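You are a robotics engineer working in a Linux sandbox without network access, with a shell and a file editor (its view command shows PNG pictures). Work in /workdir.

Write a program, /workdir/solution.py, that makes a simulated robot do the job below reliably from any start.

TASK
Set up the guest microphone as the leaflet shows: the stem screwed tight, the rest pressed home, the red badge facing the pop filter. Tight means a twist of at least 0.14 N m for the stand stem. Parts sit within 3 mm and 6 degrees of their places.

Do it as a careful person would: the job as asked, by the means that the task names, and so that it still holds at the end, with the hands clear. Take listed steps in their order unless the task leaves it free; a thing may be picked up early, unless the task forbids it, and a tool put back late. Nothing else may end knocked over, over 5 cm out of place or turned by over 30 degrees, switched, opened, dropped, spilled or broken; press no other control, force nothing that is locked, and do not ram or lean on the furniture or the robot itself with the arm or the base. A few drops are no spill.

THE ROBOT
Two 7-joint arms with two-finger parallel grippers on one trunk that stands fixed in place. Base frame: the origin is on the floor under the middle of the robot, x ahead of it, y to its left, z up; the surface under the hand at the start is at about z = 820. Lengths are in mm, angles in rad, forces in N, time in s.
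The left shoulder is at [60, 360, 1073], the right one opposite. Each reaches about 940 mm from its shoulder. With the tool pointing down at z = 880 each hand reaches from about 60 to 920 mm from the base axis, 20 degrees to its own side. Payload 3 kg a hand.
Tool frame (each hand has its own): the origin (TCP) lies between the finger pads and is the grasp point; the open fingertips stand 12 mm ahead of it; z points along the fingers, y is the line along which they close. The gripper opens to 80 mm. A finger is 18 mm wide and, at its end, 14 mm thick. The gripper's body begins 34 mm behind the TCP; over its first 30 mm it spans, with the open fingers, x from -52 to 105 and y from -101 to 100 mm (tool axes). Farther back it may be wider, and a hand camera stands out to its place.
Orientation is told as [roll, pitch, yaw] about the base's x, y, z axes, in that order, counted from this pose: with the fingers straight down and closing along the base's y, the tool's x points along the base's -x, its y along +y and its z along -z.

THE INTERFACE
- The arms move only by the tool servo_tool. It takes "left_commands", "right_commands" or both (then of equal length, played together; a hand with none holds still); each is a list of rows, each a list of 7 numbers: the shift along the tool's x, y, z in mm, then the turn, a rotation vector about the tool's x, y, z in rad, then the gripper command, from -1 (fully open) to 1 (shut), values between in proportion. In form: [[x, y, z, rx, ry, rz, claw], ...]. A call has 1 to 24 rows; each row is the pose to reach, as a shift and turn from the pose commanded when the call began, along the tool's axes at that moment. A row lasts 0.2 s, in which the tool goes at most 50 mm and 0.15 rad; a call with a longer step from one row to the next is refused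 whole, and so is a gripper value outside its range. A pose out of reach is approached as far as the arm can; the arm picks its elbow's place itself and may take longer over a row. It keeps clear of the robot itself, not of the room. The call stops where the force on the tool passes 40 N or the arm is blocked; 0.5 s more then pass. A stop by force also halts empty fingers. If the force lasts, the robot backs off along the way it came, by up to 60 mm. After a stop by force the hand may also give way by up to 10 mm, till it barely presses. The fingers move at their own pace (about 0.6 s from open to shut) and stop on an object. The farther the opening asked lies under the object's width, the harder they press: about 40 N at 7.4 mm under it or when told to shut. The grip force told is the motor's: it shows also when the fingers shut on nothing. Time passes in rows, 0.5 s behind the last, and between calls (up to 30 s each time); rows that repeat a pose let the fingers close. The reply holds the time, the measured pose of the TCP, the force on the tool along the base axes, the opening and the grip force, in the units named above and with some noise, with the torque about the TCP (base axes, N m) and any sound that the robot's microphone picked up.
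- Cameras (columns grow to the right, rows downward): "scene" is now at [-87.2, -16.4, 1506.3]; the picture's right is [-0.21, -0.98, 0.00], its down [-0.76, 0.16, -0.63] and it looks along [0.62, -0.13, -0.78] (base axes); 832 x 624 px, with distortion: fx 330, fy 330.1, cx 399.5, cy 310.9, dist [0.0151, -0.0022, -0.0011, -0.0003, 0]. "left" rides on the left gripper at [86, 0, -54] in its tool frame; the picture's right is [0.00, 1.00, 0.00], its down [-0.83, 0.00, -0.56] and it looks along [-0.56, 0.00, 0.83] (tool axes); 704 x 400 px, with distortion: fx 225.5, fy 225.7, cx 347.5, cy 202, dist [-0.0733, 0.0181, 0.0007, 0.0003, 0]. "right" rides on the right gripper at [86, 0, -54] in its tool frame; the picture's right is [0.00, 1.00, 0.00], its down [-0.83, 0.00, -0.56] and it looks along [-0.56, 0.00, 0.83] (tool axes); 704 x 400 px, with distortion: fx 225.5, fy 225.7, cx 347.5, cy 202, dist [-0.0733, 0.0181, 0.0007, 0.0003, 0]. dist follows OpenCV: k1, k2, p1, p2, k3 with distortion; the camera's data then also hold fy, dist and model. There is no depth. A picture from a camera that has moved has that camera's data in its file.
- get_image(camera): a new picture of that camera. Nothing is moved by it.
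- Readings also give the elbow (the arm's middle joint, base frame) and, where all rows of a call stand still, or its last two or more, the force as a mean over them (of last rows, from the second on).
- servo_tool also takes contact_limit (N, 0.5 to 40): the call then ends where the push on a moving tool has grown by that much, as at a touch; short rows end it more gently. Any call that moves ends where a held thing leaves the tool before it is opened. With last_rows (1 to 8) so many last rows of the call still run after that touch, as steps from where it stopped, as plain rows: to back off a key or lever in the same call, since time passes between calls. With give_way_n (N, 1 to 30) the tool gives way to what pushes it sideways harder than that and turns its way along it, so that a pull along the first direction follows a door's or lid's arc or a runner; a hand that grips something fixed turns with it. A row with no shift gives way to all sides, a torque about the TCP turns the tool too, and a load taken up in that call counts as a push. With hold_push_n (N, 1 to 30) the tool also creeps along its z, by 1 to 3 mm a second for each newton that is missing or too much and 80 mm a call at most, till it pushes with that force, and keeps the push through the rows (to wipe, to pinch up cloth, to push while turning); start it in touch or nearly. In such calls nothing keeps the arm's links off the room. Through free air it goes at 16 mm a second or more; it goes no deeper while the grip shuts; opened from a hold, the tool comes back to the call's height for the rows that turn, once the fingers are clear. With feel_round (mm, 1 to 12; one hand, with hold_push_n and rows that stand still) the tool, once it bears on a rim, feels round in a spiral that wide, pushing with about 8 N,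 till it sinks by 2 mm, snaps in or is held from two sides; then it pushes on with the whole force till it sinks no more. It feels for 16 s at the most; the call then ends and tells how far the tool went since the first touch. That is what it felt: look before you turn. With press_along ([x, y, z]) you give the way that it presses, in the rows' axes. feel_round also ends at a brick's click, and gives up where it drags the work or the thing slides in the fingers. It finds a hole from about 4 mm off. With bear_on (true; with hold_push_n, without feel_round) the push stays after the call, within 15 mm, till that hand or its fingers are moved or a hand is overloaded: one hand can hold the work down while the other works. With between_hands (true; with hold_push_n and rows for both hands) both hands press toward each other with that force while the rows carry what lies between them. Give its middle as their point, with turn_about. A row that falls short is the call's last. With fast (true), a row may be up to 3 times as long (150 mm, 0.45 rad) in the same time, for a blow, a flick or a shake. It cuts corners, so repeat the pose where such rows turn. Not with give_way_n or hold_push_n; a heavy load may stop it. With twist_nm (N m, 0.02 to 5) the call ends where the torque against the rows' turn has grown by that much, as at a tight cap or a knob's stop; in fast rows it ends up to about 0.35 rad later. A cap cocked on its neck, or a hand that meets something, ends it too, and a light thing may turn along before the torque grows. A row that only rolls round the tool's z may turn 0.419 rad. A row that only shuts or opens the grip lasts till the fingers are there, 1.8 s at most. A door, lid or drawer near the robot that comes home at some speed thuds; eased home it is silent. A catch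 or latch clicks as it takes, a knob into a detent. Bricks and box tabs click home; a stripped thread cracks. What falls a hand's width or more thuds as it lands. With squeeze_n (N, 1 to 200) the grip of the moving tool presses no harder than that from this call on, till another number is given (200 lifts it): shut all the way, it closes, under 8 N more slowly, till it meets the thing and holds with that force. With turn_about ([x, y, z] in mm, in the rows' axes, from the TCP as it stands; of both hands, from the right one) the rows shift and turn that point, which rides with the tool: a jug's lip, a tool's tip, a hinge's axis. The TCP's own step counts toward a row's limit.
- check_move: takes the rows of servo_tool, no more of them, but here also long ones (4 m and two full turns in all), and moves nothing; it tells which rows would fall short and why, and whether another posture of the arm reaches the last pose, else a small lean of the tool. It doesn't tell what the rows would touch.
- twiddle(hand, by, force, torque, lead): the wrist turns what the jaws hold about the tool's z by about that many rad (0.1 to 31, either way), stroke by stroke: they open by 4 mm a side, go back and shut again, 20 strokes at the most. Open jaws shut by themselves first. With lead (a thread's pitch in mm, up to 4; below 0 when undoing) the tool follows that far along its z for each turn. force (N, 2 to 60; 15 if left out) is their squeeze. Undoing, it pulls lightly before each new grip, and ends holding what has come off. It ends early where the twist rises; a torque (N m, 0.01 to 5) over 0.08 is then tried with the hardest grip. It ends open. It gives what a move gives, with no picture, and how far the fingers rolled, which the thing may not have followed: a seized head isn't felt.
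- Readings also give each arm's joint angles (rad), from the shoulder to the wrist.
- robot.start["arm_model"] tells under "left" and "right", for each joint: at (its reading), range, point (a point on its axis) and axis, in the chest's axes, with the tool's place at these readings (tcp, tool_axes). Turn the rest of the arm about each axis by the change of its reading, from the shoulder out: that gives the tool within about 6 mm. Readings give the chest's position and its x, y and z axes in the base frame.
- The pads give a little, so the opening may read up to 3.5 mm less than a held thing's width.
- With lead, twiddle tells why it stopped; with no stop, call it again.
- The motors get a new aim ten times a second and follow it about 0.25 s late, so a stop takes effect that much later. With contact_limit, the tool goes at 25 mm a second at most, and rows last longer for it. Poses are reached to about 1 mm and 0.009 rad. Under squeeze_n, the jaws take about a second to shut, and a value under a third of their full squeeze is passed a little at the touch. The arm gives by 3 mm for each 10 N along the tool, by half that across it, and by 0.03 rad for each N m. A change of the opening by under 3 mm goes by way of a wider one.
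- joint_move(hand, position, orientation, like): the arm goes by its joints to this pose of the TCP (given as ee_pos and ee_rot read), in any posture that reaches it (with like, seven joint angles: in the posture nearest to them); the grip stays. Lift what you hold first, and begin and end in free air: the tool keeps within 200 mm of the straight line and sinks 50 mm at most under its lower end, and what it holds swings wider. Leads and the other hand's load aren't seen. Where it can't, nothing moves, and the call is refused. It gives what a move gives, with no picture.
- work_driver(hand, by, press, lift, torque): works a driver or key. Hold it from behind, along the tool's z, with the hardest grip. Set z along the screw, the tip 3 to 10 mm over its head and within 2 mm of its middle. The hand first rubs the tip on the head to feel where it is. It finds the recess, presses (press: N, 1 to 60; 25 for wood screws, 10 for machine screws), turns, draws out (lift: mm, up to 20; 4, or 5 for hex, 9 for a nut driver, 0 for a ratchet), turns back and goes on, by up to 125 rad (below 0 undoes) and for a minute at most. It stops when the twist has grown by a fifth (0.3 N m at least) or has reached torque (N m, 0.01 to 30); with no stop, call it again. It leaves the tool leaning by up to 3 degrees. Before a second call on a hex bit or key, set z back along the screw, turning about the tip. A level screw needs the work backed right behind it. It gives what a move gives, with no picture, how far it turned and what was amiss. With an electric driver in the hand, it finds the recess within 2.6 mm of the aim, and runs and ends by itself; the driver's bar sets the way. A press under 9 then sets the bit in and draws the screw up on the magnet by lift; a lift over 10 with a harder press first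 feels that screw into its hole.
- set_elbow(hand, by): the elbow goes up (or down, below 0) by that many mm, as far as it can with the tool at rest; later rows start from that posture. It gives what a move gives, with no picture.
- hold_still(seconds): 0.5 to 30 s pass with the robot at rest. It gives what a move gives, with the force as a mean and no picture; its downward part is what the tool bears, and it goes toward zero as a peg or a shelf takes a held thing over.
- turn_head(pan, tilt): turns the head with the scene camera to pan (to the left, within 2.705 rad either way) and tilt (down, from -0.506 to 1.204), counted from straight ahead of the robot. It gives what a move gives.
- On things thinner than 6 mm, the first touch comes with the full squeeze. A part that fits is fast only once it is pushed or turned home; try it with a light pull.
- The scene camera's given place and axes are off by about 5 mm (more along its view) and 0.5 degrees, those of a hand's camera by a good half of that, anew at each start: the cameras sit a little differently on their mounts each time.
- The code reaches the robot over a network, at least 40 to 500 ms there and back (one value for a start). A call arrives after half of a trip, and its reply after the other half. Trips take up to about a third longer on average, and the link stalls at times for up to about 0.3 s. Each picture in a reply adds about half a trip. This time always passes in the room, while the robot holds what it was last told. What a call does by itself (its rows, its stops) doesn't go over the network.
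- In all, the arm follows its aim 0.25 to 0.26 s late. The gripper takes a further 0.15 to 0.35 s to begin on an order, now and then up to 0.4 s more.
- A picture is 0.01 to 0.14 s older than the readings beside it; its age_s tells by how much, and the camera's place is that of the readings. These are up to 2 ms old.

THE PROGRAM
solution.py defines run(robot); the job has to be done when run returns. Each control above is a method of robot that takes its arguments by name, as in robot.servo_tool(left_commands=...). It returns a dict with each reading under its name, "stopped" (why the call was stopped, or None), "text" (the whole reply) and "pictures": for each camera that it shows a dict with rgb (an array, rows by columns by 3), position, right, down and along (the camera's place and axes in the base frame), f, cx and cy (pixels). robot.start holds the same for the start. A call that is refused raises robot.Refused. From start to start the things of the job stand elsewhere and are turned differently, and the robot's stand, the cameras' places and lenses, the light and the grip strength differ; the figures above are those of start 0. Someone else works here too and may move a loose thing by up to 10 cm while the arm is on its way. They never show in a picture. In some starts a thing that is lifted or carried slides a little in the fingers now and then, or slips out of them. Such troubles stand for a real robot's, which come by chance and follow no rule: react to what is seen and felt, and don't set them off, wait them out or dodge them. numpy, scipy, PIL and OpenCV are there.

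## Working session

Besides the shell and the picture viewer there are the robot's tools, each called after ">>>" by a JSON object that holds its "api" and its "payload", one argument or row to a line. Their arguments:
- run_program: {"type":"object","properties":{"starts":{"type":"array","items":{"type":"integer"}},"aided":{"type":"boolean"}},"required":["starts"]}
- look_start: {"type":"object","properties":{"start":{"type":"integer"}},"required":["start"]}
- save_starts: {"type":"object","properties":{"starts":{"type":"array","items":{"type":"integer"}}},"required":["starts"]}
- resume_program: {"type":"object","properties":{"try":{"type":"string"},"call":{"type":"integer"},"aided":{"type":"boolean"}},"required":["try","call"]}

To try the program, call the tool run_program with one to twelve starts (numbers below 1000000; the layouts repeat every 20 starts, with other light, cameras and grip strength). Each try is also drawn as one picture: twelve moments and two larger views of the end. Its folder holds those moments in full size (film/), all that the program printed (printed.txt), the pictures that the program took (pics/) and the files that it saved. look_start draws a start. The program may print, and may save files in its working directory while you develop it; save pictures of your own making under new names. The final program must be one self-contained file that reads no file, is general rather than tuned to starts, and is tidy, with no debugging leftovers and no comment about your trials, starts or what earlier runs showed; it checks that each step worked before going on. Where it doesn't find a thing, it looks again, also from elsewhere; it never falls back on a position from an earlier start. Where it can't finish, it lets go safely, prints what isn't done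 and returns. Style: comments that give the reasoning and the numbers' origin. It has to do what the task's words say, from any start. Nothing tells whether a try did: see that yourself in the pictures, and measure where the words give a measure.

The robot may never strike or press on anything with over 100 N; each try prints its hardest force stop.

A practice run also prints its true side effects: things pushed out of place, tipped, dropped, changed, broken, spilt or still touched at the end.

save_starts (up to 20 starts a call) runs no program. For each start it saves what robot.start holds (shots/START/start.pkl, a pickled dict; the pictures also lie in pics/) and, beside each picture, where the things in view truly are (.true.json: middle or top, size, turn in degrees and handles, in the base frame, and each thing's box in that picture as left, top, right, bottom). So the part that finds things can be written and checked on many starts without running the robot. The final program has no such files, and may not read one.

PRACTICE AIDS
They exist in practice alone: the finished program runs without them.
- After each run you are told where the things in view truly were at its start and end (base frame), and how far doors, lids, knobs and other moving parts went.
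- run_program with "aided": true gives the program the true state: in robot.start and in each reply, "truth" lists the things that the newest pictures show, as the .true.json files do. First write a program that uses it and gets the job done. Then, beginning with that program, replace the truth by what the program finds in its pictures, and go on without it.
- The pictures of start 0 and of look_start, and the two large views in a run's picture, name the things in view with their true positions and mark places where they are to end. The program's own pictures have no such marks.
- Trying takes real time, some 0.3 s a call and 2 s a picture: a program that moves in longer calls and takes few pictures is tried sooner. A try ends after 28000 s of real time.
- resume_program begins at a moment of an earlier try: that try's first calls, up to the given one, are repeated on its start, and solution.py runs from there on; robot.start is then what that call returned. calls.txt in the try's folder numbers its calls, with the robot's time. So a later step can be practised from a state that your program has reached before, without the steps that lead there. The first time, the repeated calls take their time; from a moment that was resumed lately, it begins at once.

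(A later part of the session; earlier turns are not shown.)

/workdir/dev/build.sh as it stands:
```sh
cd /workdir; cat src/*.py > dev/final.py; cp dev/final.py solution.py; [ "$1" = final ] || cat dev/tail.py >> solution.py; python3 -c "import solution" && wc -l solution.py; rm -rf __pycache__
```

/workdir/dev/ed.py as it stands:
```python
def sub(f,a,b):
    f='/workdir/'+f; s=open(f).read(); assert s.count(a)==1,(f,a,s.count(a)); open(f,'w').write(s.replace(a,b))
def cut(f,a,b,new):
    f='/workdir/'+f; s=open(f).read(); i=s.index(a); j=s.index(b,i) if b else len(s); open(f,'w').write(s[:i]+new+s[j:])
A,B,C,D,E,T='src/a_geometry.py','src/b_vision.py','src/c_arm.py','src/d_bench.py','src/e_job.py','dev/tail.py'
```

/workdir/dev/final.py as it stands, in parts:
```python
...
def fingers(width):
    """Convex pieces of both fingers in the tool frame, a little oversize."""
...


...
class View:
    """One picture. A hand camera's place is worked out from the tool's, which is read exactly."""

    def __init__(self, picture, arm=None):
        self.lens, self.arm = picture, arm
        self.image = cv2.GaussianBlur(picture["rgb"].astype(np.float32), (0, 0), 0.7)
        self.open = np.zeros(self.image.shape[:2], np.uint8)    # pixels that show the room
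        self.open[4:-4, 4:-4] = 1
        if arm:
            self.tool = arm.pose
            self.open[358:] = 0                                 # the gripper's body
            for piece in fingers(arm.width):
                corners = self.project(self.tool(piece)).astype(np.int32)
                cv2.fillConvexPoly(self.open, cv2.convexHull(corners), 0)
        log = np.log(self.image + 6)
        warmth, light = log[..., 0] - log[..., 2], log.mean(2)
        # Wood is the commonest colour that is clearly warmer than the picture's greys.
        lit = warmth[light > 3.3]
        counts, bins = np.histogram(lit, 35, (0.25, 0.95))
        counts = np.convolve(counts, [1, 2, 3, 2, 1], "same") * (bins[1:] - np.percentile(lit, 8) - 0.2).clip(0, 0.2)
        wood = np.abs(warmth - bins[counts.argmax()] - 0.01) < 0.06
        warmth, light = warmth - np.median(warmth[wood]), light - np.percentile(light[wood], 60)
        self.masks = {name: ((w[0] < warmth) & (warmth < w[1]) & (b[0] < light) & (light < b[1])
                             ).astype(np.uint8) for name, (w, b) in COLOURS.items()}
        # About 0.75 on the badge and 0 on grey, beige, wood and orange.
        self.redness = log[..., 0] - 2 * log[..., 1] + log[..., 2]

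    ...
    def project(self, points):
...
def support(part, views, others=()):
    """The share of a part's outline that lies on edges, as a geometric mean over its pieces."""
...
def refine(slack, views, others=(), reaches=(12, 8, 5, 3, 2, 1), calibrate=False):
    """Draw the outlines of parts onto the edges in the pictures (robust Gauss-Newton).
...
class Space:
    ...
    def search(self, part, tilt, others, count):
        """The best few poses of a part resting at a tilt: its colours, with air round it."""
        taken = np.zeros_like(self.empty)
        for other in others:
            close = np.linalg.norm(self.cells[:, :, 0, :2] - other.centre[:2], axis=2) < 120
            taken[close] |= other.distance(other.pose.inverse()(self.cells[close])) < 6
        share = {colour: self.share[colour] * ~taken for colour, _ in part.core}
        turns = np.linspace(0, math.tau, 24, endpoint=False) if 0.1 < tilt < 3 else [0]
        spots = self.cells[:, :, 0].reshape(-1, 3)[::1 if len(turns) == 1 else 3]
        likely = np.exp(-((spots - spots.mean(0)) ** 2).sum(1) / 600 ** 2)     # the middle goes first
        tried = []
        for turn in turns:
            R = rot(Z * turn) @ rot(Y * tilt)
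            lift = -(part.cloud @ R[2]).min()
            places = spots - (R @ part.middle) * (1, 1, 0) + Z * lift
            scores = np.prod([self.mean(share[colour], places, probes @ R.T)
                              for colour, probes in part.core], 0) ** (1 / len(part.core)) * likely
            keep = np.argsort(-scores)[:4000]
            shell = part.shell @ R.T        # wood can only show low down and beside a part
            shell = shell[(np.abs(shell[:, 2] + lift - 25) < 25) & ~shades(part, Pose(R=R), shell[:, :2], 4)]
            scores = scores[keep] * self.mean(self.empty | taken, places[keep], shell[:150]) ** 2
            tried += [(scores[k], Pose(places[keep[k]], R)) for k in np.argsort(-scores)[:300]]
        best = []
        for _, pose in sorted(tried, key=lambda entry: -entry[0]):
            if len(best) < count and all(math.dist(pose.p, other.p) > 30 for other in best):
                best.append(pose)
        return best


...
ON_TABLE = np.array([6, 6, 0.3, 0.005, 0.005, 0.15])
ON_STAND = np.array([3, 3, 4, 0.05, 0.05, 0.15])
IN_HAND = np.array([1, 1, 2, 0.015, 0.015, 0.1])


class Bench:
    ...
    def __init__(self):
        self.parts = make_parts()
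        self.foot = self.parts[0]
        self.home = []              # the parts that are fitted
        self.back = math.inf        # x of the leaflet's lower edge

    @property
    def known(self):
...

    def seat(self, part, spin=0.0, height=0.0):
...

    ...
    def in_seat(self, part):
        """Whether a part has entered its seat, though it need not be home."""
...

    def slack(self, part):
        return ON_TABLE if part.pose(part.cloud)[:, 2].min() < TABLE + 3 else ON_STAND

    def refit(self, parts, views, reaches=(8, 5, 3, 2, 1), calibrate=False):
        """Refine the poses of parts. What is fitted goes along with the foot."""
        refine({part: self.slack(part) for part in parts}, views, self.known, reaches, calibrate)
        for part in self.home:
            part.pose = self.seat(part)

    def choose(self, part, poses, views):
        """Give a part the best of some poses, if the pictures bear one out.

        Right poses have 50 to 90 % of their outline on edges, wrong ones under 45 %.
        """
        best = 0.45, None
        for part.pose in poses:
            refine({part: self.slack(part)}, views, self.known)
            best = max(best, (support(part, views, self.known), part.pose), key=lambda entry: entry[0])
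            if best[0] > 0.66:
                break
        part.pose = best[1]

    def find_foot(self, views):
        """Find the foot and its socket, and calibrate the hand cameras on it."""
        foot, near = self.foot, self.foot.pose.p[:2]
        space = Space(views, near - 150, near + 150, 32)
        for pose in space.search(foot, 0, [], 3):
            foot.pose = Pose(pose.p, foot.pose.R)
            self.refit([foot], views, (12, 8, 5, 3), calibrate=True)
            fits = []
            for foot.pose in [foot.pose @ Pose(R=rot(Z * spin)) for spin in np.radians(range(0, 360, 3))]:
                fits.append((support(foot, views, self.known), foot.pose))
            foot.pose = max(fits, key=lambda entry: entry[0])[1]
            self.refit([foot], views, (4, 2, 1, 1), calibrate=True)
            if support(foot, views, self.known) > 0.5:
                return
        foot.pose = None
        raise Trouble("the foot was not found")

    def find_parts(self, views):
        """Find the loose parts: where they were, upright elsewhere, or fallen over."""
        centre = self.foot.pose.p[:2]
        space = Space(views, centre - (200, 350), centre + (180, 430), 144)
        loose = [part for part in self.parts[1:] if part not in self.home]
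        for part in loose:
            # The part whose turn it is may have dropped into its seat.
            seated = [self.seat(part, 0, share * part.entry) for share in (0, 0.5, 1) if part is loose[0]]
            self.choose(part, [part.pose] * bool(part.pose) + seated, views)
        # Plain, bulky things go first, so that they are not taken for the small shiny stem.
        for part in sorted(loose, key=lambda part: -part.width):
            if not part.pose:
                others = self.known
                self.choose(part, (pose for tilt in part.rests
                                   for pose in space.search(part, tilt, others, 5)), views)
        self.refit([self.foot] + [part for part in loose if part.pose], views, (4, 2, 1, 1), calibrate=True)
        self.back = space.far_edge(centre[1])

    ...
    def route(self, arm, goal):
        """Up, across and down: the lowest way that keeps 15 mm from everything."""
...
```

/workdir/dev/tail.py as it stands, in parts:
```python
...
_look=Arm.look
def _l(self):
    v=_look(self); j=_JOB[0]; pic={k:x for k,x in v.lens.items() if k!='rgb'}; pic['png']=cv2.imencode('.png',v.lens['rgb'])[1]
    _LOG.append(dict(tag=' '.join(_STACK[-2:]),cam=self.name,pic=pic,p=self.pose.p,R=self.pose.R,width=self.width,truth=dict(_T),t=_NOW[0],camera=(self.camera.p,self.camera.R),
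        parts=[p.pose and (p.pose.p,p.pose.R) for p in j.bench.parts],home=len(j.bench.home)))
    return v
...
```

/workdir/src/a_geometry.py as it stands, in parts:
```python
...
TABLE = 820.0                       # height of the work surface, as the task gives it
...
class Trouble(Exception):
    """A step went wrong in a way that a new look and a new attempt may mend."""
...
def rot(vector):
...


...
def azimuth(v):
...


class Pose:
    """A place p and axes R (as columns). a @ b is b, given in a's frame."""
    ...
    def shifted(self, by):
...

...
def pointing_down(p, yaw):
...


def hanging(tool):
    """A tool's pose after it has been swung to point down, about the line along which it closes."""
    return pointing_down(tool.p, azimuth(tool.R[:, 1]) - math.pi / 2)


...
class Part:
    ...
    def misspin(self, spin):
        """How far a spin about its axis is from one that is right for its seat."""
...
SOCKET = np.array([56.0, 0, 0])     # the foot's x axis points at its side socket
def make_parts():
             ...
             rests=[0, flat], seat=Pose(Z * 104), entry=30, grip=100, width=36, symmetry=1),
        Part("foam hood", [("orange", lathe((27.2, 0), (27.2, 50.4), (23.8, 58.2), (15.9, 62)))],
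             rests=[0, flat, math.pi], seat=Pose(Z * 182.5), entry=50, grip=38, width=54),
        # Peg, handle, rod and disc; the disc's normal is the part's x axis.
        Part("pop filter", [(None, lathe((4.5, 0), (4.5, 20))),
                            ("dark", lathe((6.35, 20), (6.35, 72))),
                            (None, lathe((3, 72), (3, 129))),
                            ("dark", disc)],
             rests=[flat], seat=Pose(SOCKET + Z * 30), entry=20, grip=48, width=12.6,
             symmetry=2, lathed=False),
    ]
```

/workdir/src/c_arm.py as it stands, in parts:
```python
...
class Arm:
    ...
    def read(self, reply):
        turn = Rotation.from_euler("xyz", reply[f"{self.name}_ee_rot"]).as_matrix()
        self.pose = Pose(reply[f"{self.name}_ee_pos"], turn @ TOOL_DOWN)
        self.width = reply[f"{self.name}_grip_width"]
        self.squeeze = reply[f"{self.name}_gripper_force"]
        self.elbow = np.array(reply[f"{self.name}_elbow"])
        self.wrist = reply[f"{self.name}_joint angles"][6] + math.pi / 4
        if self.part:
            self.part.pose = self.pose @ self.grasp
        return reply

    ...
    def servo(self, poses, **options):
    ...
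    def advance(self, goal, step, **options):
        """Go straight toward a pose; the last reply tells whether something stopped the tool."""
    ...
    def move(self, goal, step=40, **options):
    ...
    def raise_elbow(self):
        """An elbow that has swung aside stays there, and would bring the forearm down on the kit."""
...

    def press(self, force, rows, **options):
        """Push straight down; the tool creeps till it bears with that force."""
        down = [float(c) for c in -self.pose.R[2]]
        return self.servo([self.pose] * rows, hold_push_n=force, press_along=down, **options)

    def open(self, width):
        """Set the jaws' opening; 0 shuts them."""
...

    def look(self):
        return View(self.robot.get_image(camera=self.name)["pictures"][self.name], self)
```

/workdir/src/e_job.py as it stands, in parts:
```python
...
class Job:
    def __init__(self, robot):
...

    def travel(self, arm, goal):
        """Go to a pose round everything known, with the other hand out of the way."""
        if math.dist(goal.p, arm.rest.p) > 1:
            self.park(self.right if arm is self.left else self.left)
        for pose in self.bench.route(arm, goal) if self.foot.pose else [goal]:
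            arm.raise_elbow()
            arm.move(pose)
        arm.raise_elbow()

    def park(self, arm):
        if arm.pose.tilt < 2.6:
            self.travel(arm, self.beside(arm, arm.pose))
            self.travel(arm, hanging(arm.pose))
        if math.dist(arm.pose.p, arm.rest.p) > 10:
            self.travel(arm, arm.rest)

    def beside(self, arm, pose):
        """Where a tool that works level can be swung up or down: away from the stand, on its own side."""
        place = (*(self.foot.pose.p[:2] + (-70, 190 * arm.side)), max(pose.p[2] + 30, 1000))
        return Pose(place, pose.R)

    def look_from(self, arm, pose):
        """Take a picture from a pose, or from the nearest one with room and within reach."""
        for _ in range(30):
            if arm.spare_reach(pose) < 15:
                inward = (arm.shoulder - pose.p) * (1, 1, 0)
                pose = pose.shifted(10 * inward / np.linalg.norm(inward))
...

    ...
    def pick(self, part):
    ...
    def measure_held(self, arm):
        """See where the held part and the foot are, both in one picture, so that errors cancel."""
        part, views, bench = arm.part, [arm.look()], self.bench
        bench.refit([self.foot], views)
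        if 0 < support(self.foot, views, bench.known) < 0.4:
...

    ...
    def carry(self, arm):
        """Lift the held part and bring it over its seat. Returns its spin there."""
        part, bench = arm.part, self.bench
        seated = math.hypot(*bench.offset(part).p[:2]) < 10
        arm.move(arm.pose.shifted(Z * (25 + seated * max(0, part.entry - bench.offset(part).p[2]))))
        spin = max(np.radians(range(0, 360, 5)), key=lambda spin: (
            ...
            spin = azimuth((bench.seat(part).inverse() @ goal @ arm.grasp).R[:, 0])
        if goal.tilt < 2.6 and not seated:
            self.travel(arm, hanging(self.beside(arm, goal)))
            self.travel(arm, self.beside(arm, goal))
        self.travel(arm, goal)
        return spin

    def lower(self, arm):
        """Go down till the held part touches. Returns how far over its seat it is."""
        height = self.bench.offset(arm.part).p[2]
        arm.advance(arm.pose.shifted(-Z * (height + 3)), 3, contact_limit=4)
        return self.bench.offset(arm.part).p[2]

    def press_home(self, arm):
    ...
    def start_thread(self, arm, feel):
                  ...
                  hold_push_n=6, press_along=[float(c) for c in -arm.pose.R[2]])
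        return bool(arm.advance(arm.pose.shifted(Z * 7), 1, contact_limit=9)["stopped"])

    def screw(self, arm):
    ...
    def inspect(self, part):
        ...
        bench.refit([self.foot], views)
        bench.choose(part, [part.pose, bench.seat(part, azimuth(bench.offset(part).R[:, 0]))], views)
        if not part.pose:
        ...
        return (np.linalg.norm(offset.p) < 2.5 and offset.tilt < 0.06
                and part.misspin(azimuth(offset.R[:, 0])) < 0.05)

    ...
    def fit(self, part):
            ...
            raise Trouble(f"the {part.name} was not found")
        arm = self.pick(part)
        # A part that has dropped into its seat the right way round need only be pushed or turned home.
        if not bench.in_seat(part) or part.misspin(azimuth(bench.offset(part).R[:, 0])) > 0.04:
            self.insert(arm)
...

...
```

```bash
cd /workdir && python3 - <<'EOF'
exec(open('dev/ed.py').read())
sub(B,'''    def __init__(self, picture, arm=None):''','''    def __init__(self, picture, arm=None, helped=None):''')
sub(B,'''            for piece in fingers(arm.width):
                corners = self.project(self.tool(piece)).astype(np.int32)
                cv2.fillConvexPoly(self.open, cv2.convexHull(corners), 0)
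''','''            for hand in filter(None, (arm, helped)):            # its own fingers, and the other's
                for piece in fingers(hand.width):
                    corners = self.project(hand.pose(piece)).astype(np.int32)
                    cv2.fillConvexPoly(self.open, cv2.convexHull(corners), 0)
''')
sub(B,"all(math.dist(pose.p, other.p) > 30 for other in best)","all(math.dist(pose.p, other.p) > 15 for other in best)")
sub(C,'''    def look(self):
        return View(self.robot.get_image(camera=self.name)["pictures"][self.name], self)
''','''    def look(self, helped=None):
        return View(self.robot.get_image(camera=self.name)["pictures"][self.name], self, helped)
''')
sub(C,'''        self.wrist = reply[f"{self.name}_joint angles"][6] + math.pi / 4
''','''        self.load = -reply[f"{self.name}_ft_force"][2]
        self.joints = reply[f"{self.name}_joint angles"]
        self.wrist = self.joints[6] + math.pi / 4       # counted from the middle of its range
''')
sub(C,'''    def press(self, force''','''    def untwist(self):
        """Bring the arm at rest back to its plain posture if the upper arm has rolled over."""
        if abs(self.joints[2]) > 1:
            self.read(self.robot.joint_move(hand=self.name, position=self.rest.p.tolist(),
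                                            orientation=[0, 0, 0], like=[0, -0.8, 0, 2.6, 0, 1.3, 0]))

    def press(self, force''')
sub(D,'''ON_STAND = np.array([3, 3, 4, 0.05, 0.05, 0.15])
''','''ON_STAND = np.array([3, 3, 4, 0.05, 0.05, 0.15])
IN_SEAT = np.array([0.02, 0.02, 4, 0.0003, 0.0003, 0.15])
''')
sub(D,'''        self.back = math.inf        # x of the leaflet's lower edge
''','''        self.back = math.inf        # x of the leaflet's lower edge
        self.calibrated = False     # the hand cameras are calibrated once, on the whole kit
''')
cut(D,"    def slack(self, part):","    def find_foot",'''    def slack(self, part):
        if part is not self.foot and self.in_seat(part):
            return IN_SEAT
        lowest = part.pose(part.cloud)[:, 2].min()
        level = min(abs(part.pose.tilt - tilt) for tilt in part.rests) < 0.04
        return ON_TABLE if lowest < TABLE + 3 and level else ON_STAND

    def refit(self, parts, views, reaches=(8, 5, 3, 2, 1), calibrate=False):
        """Refine the poses of parts. What sits in its seat goes along with the foot."""
        refine({part: self.slack(part) for part in parts}, views, self.known, reaches,
               calibrate and not self.calibrated)
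        for part in self.known[1:]:
            if part in self.home:
                part.pose = self.seat(part)
            elif self.in_seat(part) and not part.held:
                offset = self.offset(part)
                part.pose = self.seat(part, azimuth(offset.R[:, 0]), offset.p[2])

    def choose(self, part, poses, views, slack=None):
        """Give a part the best of some poses, if the pictures bear one out.

        Right poses have 50 to 90 % of their outline on edges, wrong ones under 45 %.
        """
        best = 0.47, None
        for part.pose in poses:
            refine({part: self.slack(part) if slack is None else slack}, views, self.known)
            best = max(best, (support(part, views, self.known), part.pose), key=lambda entry: entry[0])
            if best[0] > 0.66:
                break
        part.pose = best[1]

''')
sub(D,'''            elif self.in_seat(part) and not part.held:
                offset = self.offset(part)
                part.pose = self.seat(part, azimuth(offset.R[:, 0]), offset.p[2])
''','')
sub(D,'''        for part in self.known[1:]:
            if part in self.home:
                part.pose = self.seat(part)
''','''        for part in self.home:
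            part.pose = self.seat(part)
''')
sub(D,"What sits in its seat goes","What is fitted goes")
cut(D,"        # Plain, bulky things go first","        self.back = space","""        # The cameras are calibrated on what is found, which may bring out the rest at a second try.
        for count in (5, 14):
            # Plain, bulky things go first, so that they are not taken for the small shiny stem.
            for part in sorted(loose, key=lambda part: -part.width):
                if not part.pose:
                    others = self.known
                    self.choose(part, (pose for tilt in part.rests
                                       for pose in space.search(part, tilt, others, count)), views)
            self.refit([part for part in self.known if part not in self.home], views, (4, 2, 1, 1), True)
        self.calibrated |= len(self.known) > 4
""")
sub(A,"rests=[flat], seat=Pose(SOCKET","rests=[flat, flat + 0.1, flat - 0.1], seat=Pose(SOCKET")

cut(E,"    def travel(","    def look_from(",'''    def travel(self, arm, goal):
        """Go to a pose round everything known, with the other hand out of the way."""
        if goal is not arm.rest:
            self.park(self.right if arm is self.left else self.left)
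        # A level tool is swung up and down beside the stand, on the arm's own side. Doing nothing
        # else meanwhile keeps the wrist and the shoulder from flipping over.
        stops = [goal]
        if is_level(goal) != is_level(arm.pose):
            level = goal if is_level(goal) else arm.pose
            level = Pose((*(self.foot.pose.p[:2] + (-70, 190 * arm.side)), max(level.p[2] + 30, 1000)), level.R)
            stops = [hanging(level), level][::1 if is_level(goal) else -1] + stops
        for stop in stops:
            for pose in self.bench.route(arm, stop) if self.foot.pose else [stop]:
                arm.move(pose)
                arm.raise_elbow()

    def park(self, arm):
        if math.dist(arm.pose.p, arm.rest.p) > 10:
            self.travel(arm, arm.rest)
            arm.untwist()

''')
sub(A,'''def hanging(tool):''','''def is_level(tool):
    return tool.tilt < 2.2


def hanging(tool):''')
sub(E,'''        if goal.tilt < 2.6 and not seated:
            self.travel(arm, hanging(self.beside(arm, goal)))
            self.travel(arm, self.beside(arm, goal))
        self.travel(arm, goal)
''','''        self.travel(arm, goal)
        if is_level(goal):
            # The holding hand's camera cannot judge depth, so the other one watches from the side.
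            helper, foot = self.other(arm), self.foot.pose.p
            view = pointing_down(foot + (-15, 130 * helper.side, 110 + part.seat.p[2] // 50 * 40),
                                 arm.side * (math.pi / 2 + 0.3)) @ Pose(R=rot(-Y * 0.6))
            for pose in bench.route(helper, view):
                helper.move(pose)
''')
sub(E,"            self.park(self.right if arm is self.left else self.left)","            self.park(self.other(arm))")
sub(E,'''    def travel(self''','''    def other(self, arm):
        return self.right if arm is self.left else self.left

    def travel(self''')
sub(E,'''        part, views, bench = arm.part, [arm.look()], self.bench
''','''        part, bench = arm.part, self.bench
        views = [arm.look()] + ([self.other(arm).look(arm)] if is_level(arm.pose) else [])
''')
sub(E,'''        return bool(arm.advance(arm.pose.shifted(Z * 7), 1, contact_limit=9)["stopped"])
''','''        # The push has sprung the arm by 2 mm. The stem weighs 1 N, the foot over 4 N.
        seated = arm.pose
        arm.servo([seated.shifted(Z * min(rise, 4.5)) for rise in range(1, 9)])
        taken = arm.load > 2.5
        arm.move(seated.shifted(Z * 1.5), 2)
        return taken
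''')
sub(E,"        bench.choose(part, [part.pose, bench.seat(part, azimuth(bench.offset(part).R[:, 0]))], views)",
"        bench.choose(part, [bench.seat(part, azimuth(bench.offset(part).R[:, 0])), part.pose], views, ON_STAND)")
sub(E,"part.misspin(azimuth(offset.R[:, 0])) < 0.05)","part.misspin(azimuth(offset.R[:, 0])) < 0.07)")
sub(E,"azimuth(bench.offset(part).R[:, 0])) > 0.04:","azimuth(bench.offset(part).R[:, 0])) > 0.05:")
sub(T,'''def _l(self):
    v=_look(self);''','''def _l(self,helped=None):
    v=_look(self,helped);''')
sub(T,"home=len(j.bench.home))","home=len(j.bench.home),helped=helped and (helped.pose.p,helped.pose.R,helped.width))")
EOF
python3 dev/u2.py 023; grep -n "def survey" -A22 src/e_job.py | tail -8
```

```text
023 100 0 12s foot 0.5/0.82 stem 1.0/0.72 shock 1.4/0.86 micro 0.7/0.76 foam  0.6/0.82 pop f 1.4/0.68
023 100 38 10s foot 0.6/0.77 pop f 1.7/0.64
023 101 0 10s foot 0.3/0.80 stem 0.8/0.71 shock 0.5/0.82 micro 0.5/0.78 foam  0.3/0.91 pop f 0.8/0.68
023 101 17 5s foot 1.2/0.77 shock 1.1/0.84 micro 0.9/0.74 foam  1.8/0.85 pop f 0.4/0.66
023 102 0 13s foot 1.0/0.81 stem 2.0/0.69 shock 0.8/0.76 micro 2.0/0.77 foam  1.5/0.81 pop f 2.2/0.59
start102 11 the foot was not found
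023 102 49 4s foot 0.8/0.73 stem 1.2/0.65 shock 1.5/0.85 micro 0.7/0.77 foam  0.5/0.86 pop f 1.5/0.68
023 102 57 5s foot 1.1/0.78 stem 0.8/0.75 shock 1.2/0.86 micro 2.4/0.66 foam  1.2/0.68 pop f 1.2/0.72
023 110 0 6s foot 0.4/0.80 stem 0.8/0.76 shock 0.8/0.84 micro 0.5/0.83 foam  1.0/0.86 pop f 0.8/0.71
023 110 34 5s foot 0.4/0.75 foam  0.3/0.86 pop f 0.8/0.67
023 110 41 5s foot 0.6/0.79 foam  0.8/0.87 pop f 1.1/0.69
023 110 62 5s foot 0.8/0.84 pop f 1.2/0.57
023 117 0 12s foot 0.7/0.81 stem 1.4/0.71 shock 0.7/0.82 micro 0.5/0.63 foam  0.8/0.87 pop f 1.2/0.65
023 117 51 11s foot 0.6/0.77 pop f 0.7/0.62
023 119 0 13s foot 0.4/0.76 stem 0.9/0.68 shock 0.9/0.79 micro 0.9/0.74 foam  0.8/0.87 pop f 0.5/0.64
023 119 22 13s foot 0.8/0.68 micro 1.3/0.65 foam  0.7/0.70 pop f 0.7/0.63
023 119 56 22s foot 0.8/0.75 pop f NONE(t2,z954)
71-                place = self.foot.pose.p * (1, 1, 0) + (x, y * arm.side + 40 * math.sin(2 * attempt), z)
72-                views.append(self.look_from(arm, pointing_down(place, yaw * arm.side + 0.4 * math.sin(attempt))))
73-        self.bench.find_foot(views)
74-        self.bench.find_parts(views)
75-
76-    def track(self, part, views):
77-        """Update a part from close pictures; the last must show that it is still there."""
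78-        self.bench.refit([part], views)
```

```bash
cd /workdir && python3 - <<'EOF'
exec(open('dev/ed.py').read())
sub(E,"110 + part.seat.p[2] // 50 * 40),","part.seat.p[2] + part.entry + 60),")
sub(E,'''        self.bench.find_parts(views)
''','''        self.bench.find_parts(views)
        for part in self.bench.parts:
            if not part.pose:
                raise Trouble(f"the {part.name} was not found")
''')
sub(E,'''        if not part.pose:
            raise Trouble(f"the {part.name} was not found")
        arm = self.pick(part)''','''        arm = self.pick(part)''')
EOF
sh dev/build.sh; cat > dev/sum.py <<'EOF'
import sys,glob,re
for d in sorted(glob.glob('/workdir/runs/'+sys.argv[1]+'*')):
    L=open(d+'/trace.txt').read().split('\n'); print('==',d[-12:])
    for l in L:
        if 'TROUBLE' in l or 'False' in l or 'joint_m' in l or 'feel_ro' in l or (len(sys.argv)>2 and re.search(sys.argv[2],l)): print(re.sub(' +',' ',l)[:165])
EOF
```

```text
1175 solution.py
```

>>> {"api": "run_program", "payload": {
  "starts": [119,117,102,110,105,113],
  "aided": true
}}

```text
start 119: the program ran to its end; ended at 762 s after 397 calls; force stops 0; side effects: none; picture: runs/024_start119/film.png
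truly, at the start (base frame, mm): guest microphone middle [451.0, -101.0, 884.0], turned 45.0 degrees; stand stem middle [642.0, -267.0, 855.0], turned -116.0 degrees; shock mount middle [502.0, 5.0, 845.0], turned -97.0 degrees; foam hood middle [572.0, -307.0, 851.0], turned -15.0 degrees; pop filter middle [570.0, 124.0, 827.0], turned -95.0 degrees; teaspoon middle [520.0, 270.0, 827.0], turned -5.0 degrees; mug middle [530.0, 370.0, 867.0], turned 180.0 degrees; water jug middle [730.0, 280.0, 925.0], turned -90.0 degrees; microphone foot middle [570.0, -115.0, 845.0], turned -90.0 degrees; spray bottle trigger middle [322.0, -595.0, 1045.0], turned to -0.0 degrees (shut 0.0, open 20.0); leaflet middle [802.0, -124.0, 953.0], turned -90.0 degrees; succulent middle [810.0, -180.0, 1374.0], turned -90.0 degrees; tumbler middle [800.0, 150.0, 1368.0], turned -90.0 degrees; tumbler middle [800.0, 50.0, 1368.0], turned -90.0 degrees; mug middle [415.0, -610.0, 867.0], turned 110.0 degrees; spray bottle middle [285.0, -595.0, 955.0], turned -180.0 degrees
truly, at the end (base frame, mm): guest microphone middle [569.0, -115.0, 988.0], turned -89.0 degrees; stand stem middle [570.0, -115.0, 882.0], turned 87.0 degrees; shock mount middle [570.0, -115.0, 929.0], turned 34.0 degrees; foam hood middle [569.0, -115.0, 1034.0], turned -26.0 degrees; pop filter middle [514.0, -115.0, 954.0], turned -88.0 degrees; spray bottle trigger middle [322.0, -595.0, 1045.0], turned to -0.0 degrees (shut 0.0, open 20.0); mug middle [530.0, 370.0, 867.0], turned 180.0 degrees; spray bottle middle [285.0, -595.0, 955.0], turned -180.0 degrees; mug middle [415.0, -610.0, 867.0], turned 110.0 degrees; teaspoon middle [520.0, 270.0, 827.0], turned -5.0 degrees; water jug middle [730.0, 280.0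, 925.0], turned -90.0 degrees; tumbler middle [280.0, -685.0, 866.0], turned -90.0 degrees; kettle switch middle [663.0, 563.0, 858.0], turned to 0.0 degrees (shut 0.0, open 14.0)
truly, parts that move: spray bottle trigger turns from 0 (shut) to 20 (open) degrees: -0 at the start, -0 to -0 on the way, -0 at the end; kettle switch turns from 0 (shut) to 14 (open) degrees: 0 at the start, 0 to 0 on the way, 0 at the end; cards drawer slides from 0 (shut) to 300 (open) mm: 0 at the start, 0 to 0 on the way, 0 at the end; on air switch turns from 0 (shut) to 24 (open) degrees: -0 at the start, -0 to -0 on the way, -0 at the end; cleaning drawer slides from 0 (shut) to 300 (open) mm: 0 at the start, 0 to 0 on the way, 0 at the end; stationery drawer slides from 0 (shut) to 300 (open) mm: 0 at the start, 0 to 0 on the way, 0 at the end
Trying again: the foam hood is not where it was.
Trying again: the pop filter is not where it was.
The microphone is set up.

start 117: the program ran to its end; ended at 387 s after 161 calls; force stops 1, the hardest at 40 N; side effects: none; picture: runs/024_start117/film.png
truly, at the start (base frame, mm): guest microphone middle [530.0, -186.0, 884.0], turned -75.0 degrees; stand stem middle [687.0, -173.0, 855.0], turned 126.0 degrees; shock mount middle [636.0, 56.0, 845.0], turned -82.0 degrees; foam hood middle [665.0, -246.0, 851.0], turned 22.0 degrees; pop filter middle [622.0, 174.0, 827.0], turned -93.0 degrees; spray bottle trigger middle [372.0, -545.0, 1045.0], turned to -0.0 degrees (shut 0.0, open 20.0); mug middle [465.0, -560.0, 867.0], turned 110.0 degrees; spray bottle middle [335.0, -545.0, 955.0], turned 180.0 degrees; microphone foot middle [620.0, -65.0, 845.0], turned -90.0 degrees; teaspoon middle [570.0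, 320.0, 827.0], turned -5.0 degrees; script sheet middle [605.0, -620.0, 820.0], its own corners [[519.0, -715.0, 820.0], [665.0, -733.0, 821.0], [691.0, -525.0, 820.0], [544.0, -507.0, 820.0]], 100% lying open; water jug middle [780.0, 330.0, 925.0], turned -90.0 degrees; mug middle [580.0, 420.0, 867.0], turned 180.0 degrees; on air switch middle [958.0, -415.0, 1120.0], turned to -0.0 degrees (shut 0.0, open 24.0); tumbler middle [850.0, 100.0, 1368.0], turned -90.0 degrees; coaster middle [455.0, -675.0, 823.0], turned -73.0 degrees
truly, at the end (base frame, mm): guest microphone middle [530.0, -186.0, 884.0], turned -75.0 degrees; stand stem middle [694.0, -123.0, 837.0], turned -144.0 degrees; shock mount middle [636.0, 56.0, 845.0], turned -82.0 degrees; foam hood middle [665.0, -246.0, 851.0], turned 22.0 degrees; pop filter middle [622.0, 174.0, 827.0], turned -93.0 degrees; spray bottle trigger middle [372.0, -545.0, 1045.0], turned to -0.0 degrees (shut 0.0, open 20.0); spray bottle middle [335.0, -545.0, 955.0], turned 180.0 degrees; mug middle [465.0, -560.0, 867.0], turned 110.0 degrees; mug middle [580.0, 420.0, 867.0], turned 180.0 degrees; teaspoon middle [570.0, 320.0, 827.0], turned -5.0 degrees; tumbler middle [330.0, -635.0, 866.0], turned -90.0 degrees; coaster middle [455.0, -675.0, 823.0], turned -73.0 degrees
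truly, parts that move: spray bottle trigger turns from 0 (shut) to 20 (open) degrees: -0 at the start, -0 to -0 on the way, -0 at the end; on air switch turns from 0 (shut) to 24 (open) degrees: -0 at the start, -0 to -0 on the way, -0 at the end; cards drawer slides from 0 (shut) to 300 (open) mm: 0 at the start, 0 to 0 on the way, 0 at the end; cleaning drawer slides from 0 (shut) to 300 (open) mm: 0 at the start, 0 to 0 on the way, 0 at the end
Trying again: the stem is not firmly in the fingers.
Trying again: the stem was not found.
Trying again: the stem was not found.
Trying again: the stem was not found.
Trying again: the stem was not found.
Trying again: the right hand was stopped on its way.
Trying again: no free way for the right hand.
Trying again: no free way for the right hand.
Not fitted: stem, shock mount, microphone, foam hood, pop filter.

start 102: the program ran to its end; ended at 876 s after 456 calls; force stops 0; side effects: none; picture: runs/024_start102/film.png
truly, at the start (base frame, mm): guest microphone middle [639.0, -248.0, 884.0], turned -27.0 degrees; stand stem middle [606.0, 45.0, 855.0], turned 83.0 degrees; shock mount middle [760.0, 63.0, 845.0], turned 106.0 degrees; foam hood middle [773.0, -227.0, 851.0], turned -142.0 degrees; pop filter middle [700.0, 178.0, 827.0], turned -92.0 degrees; spray bottle trigger middle [472.0, -545.0, 1045.0], turned to -0.0 degrees (shut 0.0, open 20.0); teaspoon middle [670.0, 320.0, 827.0], turned -5.0 degrees; mug middle [680.0, 420.0, 867.0], turned 180.0 degrees; spray bottle middle [435.0, -545.0, 955.0], turned 180.0 degrees; mug middle [565.0, -560.0, 867.0], turned 110.0 degrees; microphone foot middle [720.0, -65.0, 845.0], turned -90.0 degrees; succulent middle [960.0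, -130.0, 1374.0], turned -90.0 degrees
truly, at the end (base frame, mm): guest microphone middle [607.0, 44.0, 988.0], turned -79.0 degrees; stand stem middle [608.0, 44.0, 882.0], turned 131.0 degrees; shock mount middle [608.0, 44.0, 929.0], turned 104.0 degrees; foam hood middle [607.0, 44.0, 1034.0], turned -143.0 degrees; pop filter middle [552.0, 35.0, 954.0], turned -76.0 degrees; spray bottle trigger middle [472.0, -545.0, 1045.0], turned to -0.0 degrees (shut 0.0, open 20.0); spray bottle middle [435.0, -545.0, 955.0], turned 180.0 degrees; mug middle [565.0, -560.0, 867.0], turned 110.0 degrees; tumbler middle [430.0, -635.0, 866.0], turned -90.0 degrees; mug middle [680.0, 420.0, 867.0], turned 180.0 degrees; cleaning cloth middle [252.0, -627.0, 821.0], its own corners [[143.0, -527.0, 821.0], [156.0, -734.0, 821.0], [355.0, -723.0, 821.0], [342.0, -517.0, 822.0]], 100% lying open; teaspoon middle [670.0, 320.0, 827.0], turned -5.0 degrees
truly, parts that move: spray bottle trigger turns from 0 (shut) to 20 (open) degrees: -0 at the start, -0 to -0 on the way, -0 at the end; cards drawer slides from 0 (shut) to 300 (open) mm: 0 at the start, 0 to 0 on the way, 0 at the end; on air switch turns from 0 (shut) to 24 (open) degrees: -0 at the start, -0 to -0 on the way, -0 at the end; cleaning drawer slides from 0 (shut) to 300 (open) mm: 0 at the start, 0 to 0 on the way, 0 at the end; stationery drawer slides from 0 (shut) to 300 (open) mm: 0 at the start, 0 to 0 on the way, 0 at the end
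Trying again: the foot is not where it was.
Trying again: the foot was not found.
Trying again: the right hand was stopped on its way.
Trying again: the right hand was stopped on its way.
Trying again: the foot is not where it was.
Trying again: the right hand was stopped on its way.
Trying again: the stem is not where it was.
Trying again: the pop filter is not firmly in the fingers.
The microphone is set up.

start 110: the program ran to its end; ended at 426 s after 223 calls; force stops 0; side effects: none; picture: runs/024_start110/film.png
truly, at the start (base frame, mm): guest microphone middle [394.0, -239.0, 884.0], turned 91.0 degrees; stand stem middle [442.0, 48.0, 855.0], turned -177.0 degrees; shock mount middle [521.0, 59.0, 845.0], turned -100.0 degrees; foam hood middle [506.0, -197.0, 851.0], turned 141.0 degrees; pop filter middle [475.0, 169.0, 827.0], turned -80.0 degrees; tumbler middle [700.0, 200.0, 1368.0], turned -90.0 degrees; water jug middle [630.0, 330.0, 925.0], turned -90.0 degrees; tumbler middle [700.0, 100.0, 1368.0], turned -90.0 degrees; teaspoon middle [420.0, 320.0, 827.0], turned -5.0 degrees; succulent middle [710.0, -130.0, 1374.0], turned -90.0 degrees; mug middle [430.0, 420.0, 867.0], turned 180.0 degrees; mug middle [730.0, 370.0, 1369.0], turned 140.0 degrees; leaflet middle [701.0, -45.0, 953.0], turned -90.0 degrees; microphone foot middle [470.0, -65.0, 845.0], turned -90.0 degrees; script sheet middle [455.0, -620.0, 820.0], its own corners [[369.0, -715.0, 820.0], [515.0, -733.0, 821.0], [541.0, -525.0, 820.0], [394.0, -507.0, 820.0]], 100% lying open; spray bottle trigger middle [222.0, -545.0, 1045.0], turned to -0.0 degrees (shut 0.0, open 20.0)
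truly, at the end (base frame, mm): guest microphone middle [470.0, -65.0, 988.0], turned -90.0 degrees; stand stem middle [470.0, -65.0, 882.0], turned -91.0 degrees; shock mount middle [470.0, -65.0, 929.0], turned -95.0 degrees; foam hood middle [470.0, -65.0, 1034.0], turned 59.0 degrees; pop filter middle [414.0, -65.0, 954.0], turned -92.0 degrees; spray bottle trigger middle [222.0, -545.0, 1045.0], turned to -0.0 degrees (shut 0.0, open 20.0); mug middle [430.0, 420.0, 867.0], turned 180.0 degrees; teaspoon middle [420.0, 320.0, 827.0], turned -5.0 degrees; water jug middle [630.0, 330.0, 925.0], turned -90.0 degrees; spray bottle middle [185.0, -545.0, 955.0], turned 180.0 degrees; mug middle [315.0, -560.0, 867.0], turned 110.0 degrees; script sheet middle [455.0, -620.0, 820.0], its own corners [[369.0, -715.0, 820.0], [515.0, -733.0, 821.0], [541.0, -525.0, 820.0], [394.0, -507.0, 820.0]], 100% lying open; kettle switch middle [564.0, 612.0, 858.0], turned to 0.0 degrees (shut 0.0, open 14.0); mug middle [730.0, 370.0, 1369.0], turned 140.0 degrees; mug middle [685.0, 555.0, 1369.0], turned -110.0 degrees; tumbler middle [700.0, 200.0, 1368.0], turned -90.0 degrees
truly, parts that move: spray bottle trigger turns from 0 (shut) to 20 (open) degrees: -0 at the start, -0 to -0 on the way, -0 at the end; kettle switch turns from 0 (shut) to 14 (open) degrees: 0 at the start, 0 to 0 on the way, 0 at the end; kettle lid turns from 0 (shut) to 82 (open) degrees: -0 at the start, -0 to -0 on the way, -0 at the end; cards drawer slides from 0 (shut) to 300 (open) mm: 0 at the start, 0 to 0 on the way, 0 at the end; on air switch turns from 0 (shut) to 24 (open) degrees: -0 at the start, -0 to -0 on the way, -0 at the end; cleaning drawer slides from 0 (shut) to 300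 (open) mm: 0 at the start, 0 to 0 on the way, 0 at the end; stationery drawer slides from 0 (shut) to 300 (open) mm: 0 at the start, 0 to 0 on the way, 0 at the end
The microphone is set up.

start 105: the program ran to its end; ended at 775 s after 418 calls; force stops 0; side effects: none; picture: runs/024_start105/film.png
truly, at the start (base frame, mm): guest microphone middle [424.0, 59.0, 884.0], turned -172.0 degrees; stand stem middle [409.0, -73.0, 855.0], turned 70.0 degrees; shock mount middle [518.0, 66.0, 845.0], turned -102.0 degrees; foam hood middle [569.0, -185.0, 851.0], turned -86.0 degrees; pop filter middle [523.0, 171.0, 827.0], turned -86.0 degrees; water jug middle [680.0, 330.0, 925.0], turned -90.0 degrees; teaspoon middle [470.0, 320.0, 827.0], turned -5.0 degrees; succulent middle [760.0, -130.0, 1374.0], turned -90.0 degrees; mug middle [480.0, 420.0, 867.0], turned 180.0 degrees; microphone foot middle [520.0, -65.0, 845.0], turned -90.0 degrees; tumbler middle [750.0, 200.0, 1368.0], turned -90.0 degrees; leaflet middle [744.0, 10.0, 953.0], turned -90.0 degrees; tumbler middle [750.0, 100.0, 1368.0], turned -90.0 degrees; mug middle [780.0, 370.0, 1369.0], turned 140.0 degrees; kettle base plug middle [858.0, 480.0, 980.0], turned -90.0 degrees
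truly, at the end (base frame, mm): guest microphone middle [410.0, -73.0, 988.0], turned 135.0 degrees; stand stem middle [409.0, -74.0, 882.0], turned 93.0 degrees; shock mount middle [409.0, -74.0, 929.0], turned 72.0 degrees; foam hood middle [410.0, -73.0, 1034.0], turned -86.0 degrees; pop filter middle [523.0, 171.0, 827.0], turned -86.0 degrees; spray bottle trigger middle [272.0, -545.0, 1045.0], turned to -0.0 degrees (shut 0.0, open 20.0); mug middle [480.0, 420.0, 867.0], turned 180.0 degrees; spray bottle middle [235.0, -545.0, 955.0], turned 180.0 degrees; mug middle [365.0, -560.0, 867.0], turned 110.0 degrees; teaspoon middle [470.0, 320.0, 827.0], turned -5.0 degrees; water jug middle [680.0, 330.0, 925.0], turned -90.0 degrees; tumbler middle [230.0, -635.0, 866.0], turned -90.0 degrees; script sheet middle [505.0, -620.0, 820.0], its own corners [[419.0, -715.0, 820.0], [565.0, -733.0, 821.0], [591.0, -525.0, 820.0], [444.0, -507.0, 820.0]], 100% lying open; coaster middle [355.0, -675.0, 823.0], turned -73.0 degrees; kettle switch middle [614.0, 612.0, 858.0], turned to 0.0 degrees (shut 0.0, open 14.0); microphone foot middle [409.0, -74.0, 845.0], turned 132.0 degrees
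truly, parts that move: kettle switch turns from 0 (shut) to 14 (open) degrees: 0 at the start, 0 to 0 on the way, 0 at the end; kettle lid turns from 0 (shut) to 82 (open) degrees: -0 at the start, -0 to -0 on the way, -0 at the end; spray bottle trigger turns from 0 (shut) to 20 (open) degrees: -0 at the start, -0 to -0 on the way, -0 at the end; cards drawer slides from 0 (shut) to 300 (open) mm: 0 at the start, 0 to 0 on the way, 0 at the end; on air switch turns from 0 (shut) to 24 (open) degrees: -0 at the start, -0 to -0 on the way, -0 at the end; cleaning drawer slides from 0 (shut) to 300 (open) mm: 0 at the start, 0 to 0 on the way, 0 at the end
Trying again: the foot is not where it was.
Trying again: no free way for the right hand.
Not fitted: foam hood, pop filter.

start 113: the program ran to its end; ended at 745 s after 342 calls; force stops 0; side effects: none; picture: runs/024_start113/film.png
truly, at the start (base frame, mm): guest microphone middle [675.0, -293.0, 884.0], turned -105.0 degrees; stand stem middle [617.0, -180.0, 855.0], turned 144.0 degrees; shock mount middle [652.0, 77.0, 845.0], turned 94.0 degrees; foam hood middle [696.0, -211.0, 851.0], turned -99.0 degrees; pop filter middle [616.0, 178.0, 827.0], turned -90.0 degrees; teaspoon middle [570.0, 320.0, 827.0], turned -5.0 degrees; microphone foot middle [620.0, -65.0, 845.0], turned -90.0 degrees; spray bottle trigger middle [372.0, -545.0, 1045.0], turned to -0.0 degrees (shut 0.0, open 20.0); succulent middle [860.0, -130.0, 1374.0], turned -90.0 degrees; leaflet middle [849.0, -73.0, 953.0], turned -88.0 degrees; water jug middle [780.0, 330.0, 925.0], turned -90.0 degrees; tumbler middle [850.0, 100.0, 1368.0], turned -90.0 degrees; mug middle [580.0, 420.0, 867.0],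 turned 180.0 degrees; tumbler middle [850.0, 200.0, 1368.0], turned -90.0 degrees; mug middle [465.0, -560.0, 867.0], turned 110.0 degrees; spray bottle middle [335.0, -545.0, 955.0], turned -180.0 degrees
truly, at the end (base frame, mm): guest microphone middle [619.0, -65.0, 988.0], turned -90.0 degrees; stand stem middle [619.0, -65.0, 882.0], turned -116.0 degrees; shock mount middle [619.0, -65.0, 929.0], turned 4.0 degrees; foam hood middle [619.0, -65.0, 1034.0], turned -115.0 degrees; pop filter middle [563.0, -65.0, 954.0], turned -89.0 degrees; spray bottle trigger middle [372.0, -545.0, 1045.0], turned to -0.0 degrees (shut 0.0, open 20.0); spray bottle middle [335.0, -545.0, 955.0], turned -180.0 degrees; mug middle [465.0, -560.0, 867.0], turned 110.0 degrees; mug middle [580.0, 420.0, 867.0], turned 180.0 degrees; teaspoon middle [570.0, 320.0, 827.0], turned -5.0 degrees; tumbler middle [330.0, -635.0, 866.0], turned -90.0 degrees; coaster middle [455.0, -675.0, 823.0], turned -73.0 degrees
truly, parts that move: spray bottle trigger turns from 0 (shut) to 20 (open) degrees: -0 at the start, -0 to -0 on the way, -0 at the end; cards drawer slides from 0 (shut) to 300 (open) mm: 0 at the start, 0 to 0 on the way, 0 at the end; on air switch turns from 0 (shut) to 24 (open) degrees: -0 at the start, -0 to -0 on the way, -0 at the end; cleaning drawer slides from 0 (shut) to 300 (open) mm: 0 at the start, 0 to 0 on the way, 0 at the end; stationery drawer slides from 0 (shut) to 300 (open) mm: 0 at the start, 0 to 0 on the way, 0 at the end
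Trying again: the pop filter is not where it was.
Trying again: the pop filter is not where it was.
The microphone is set up.
```

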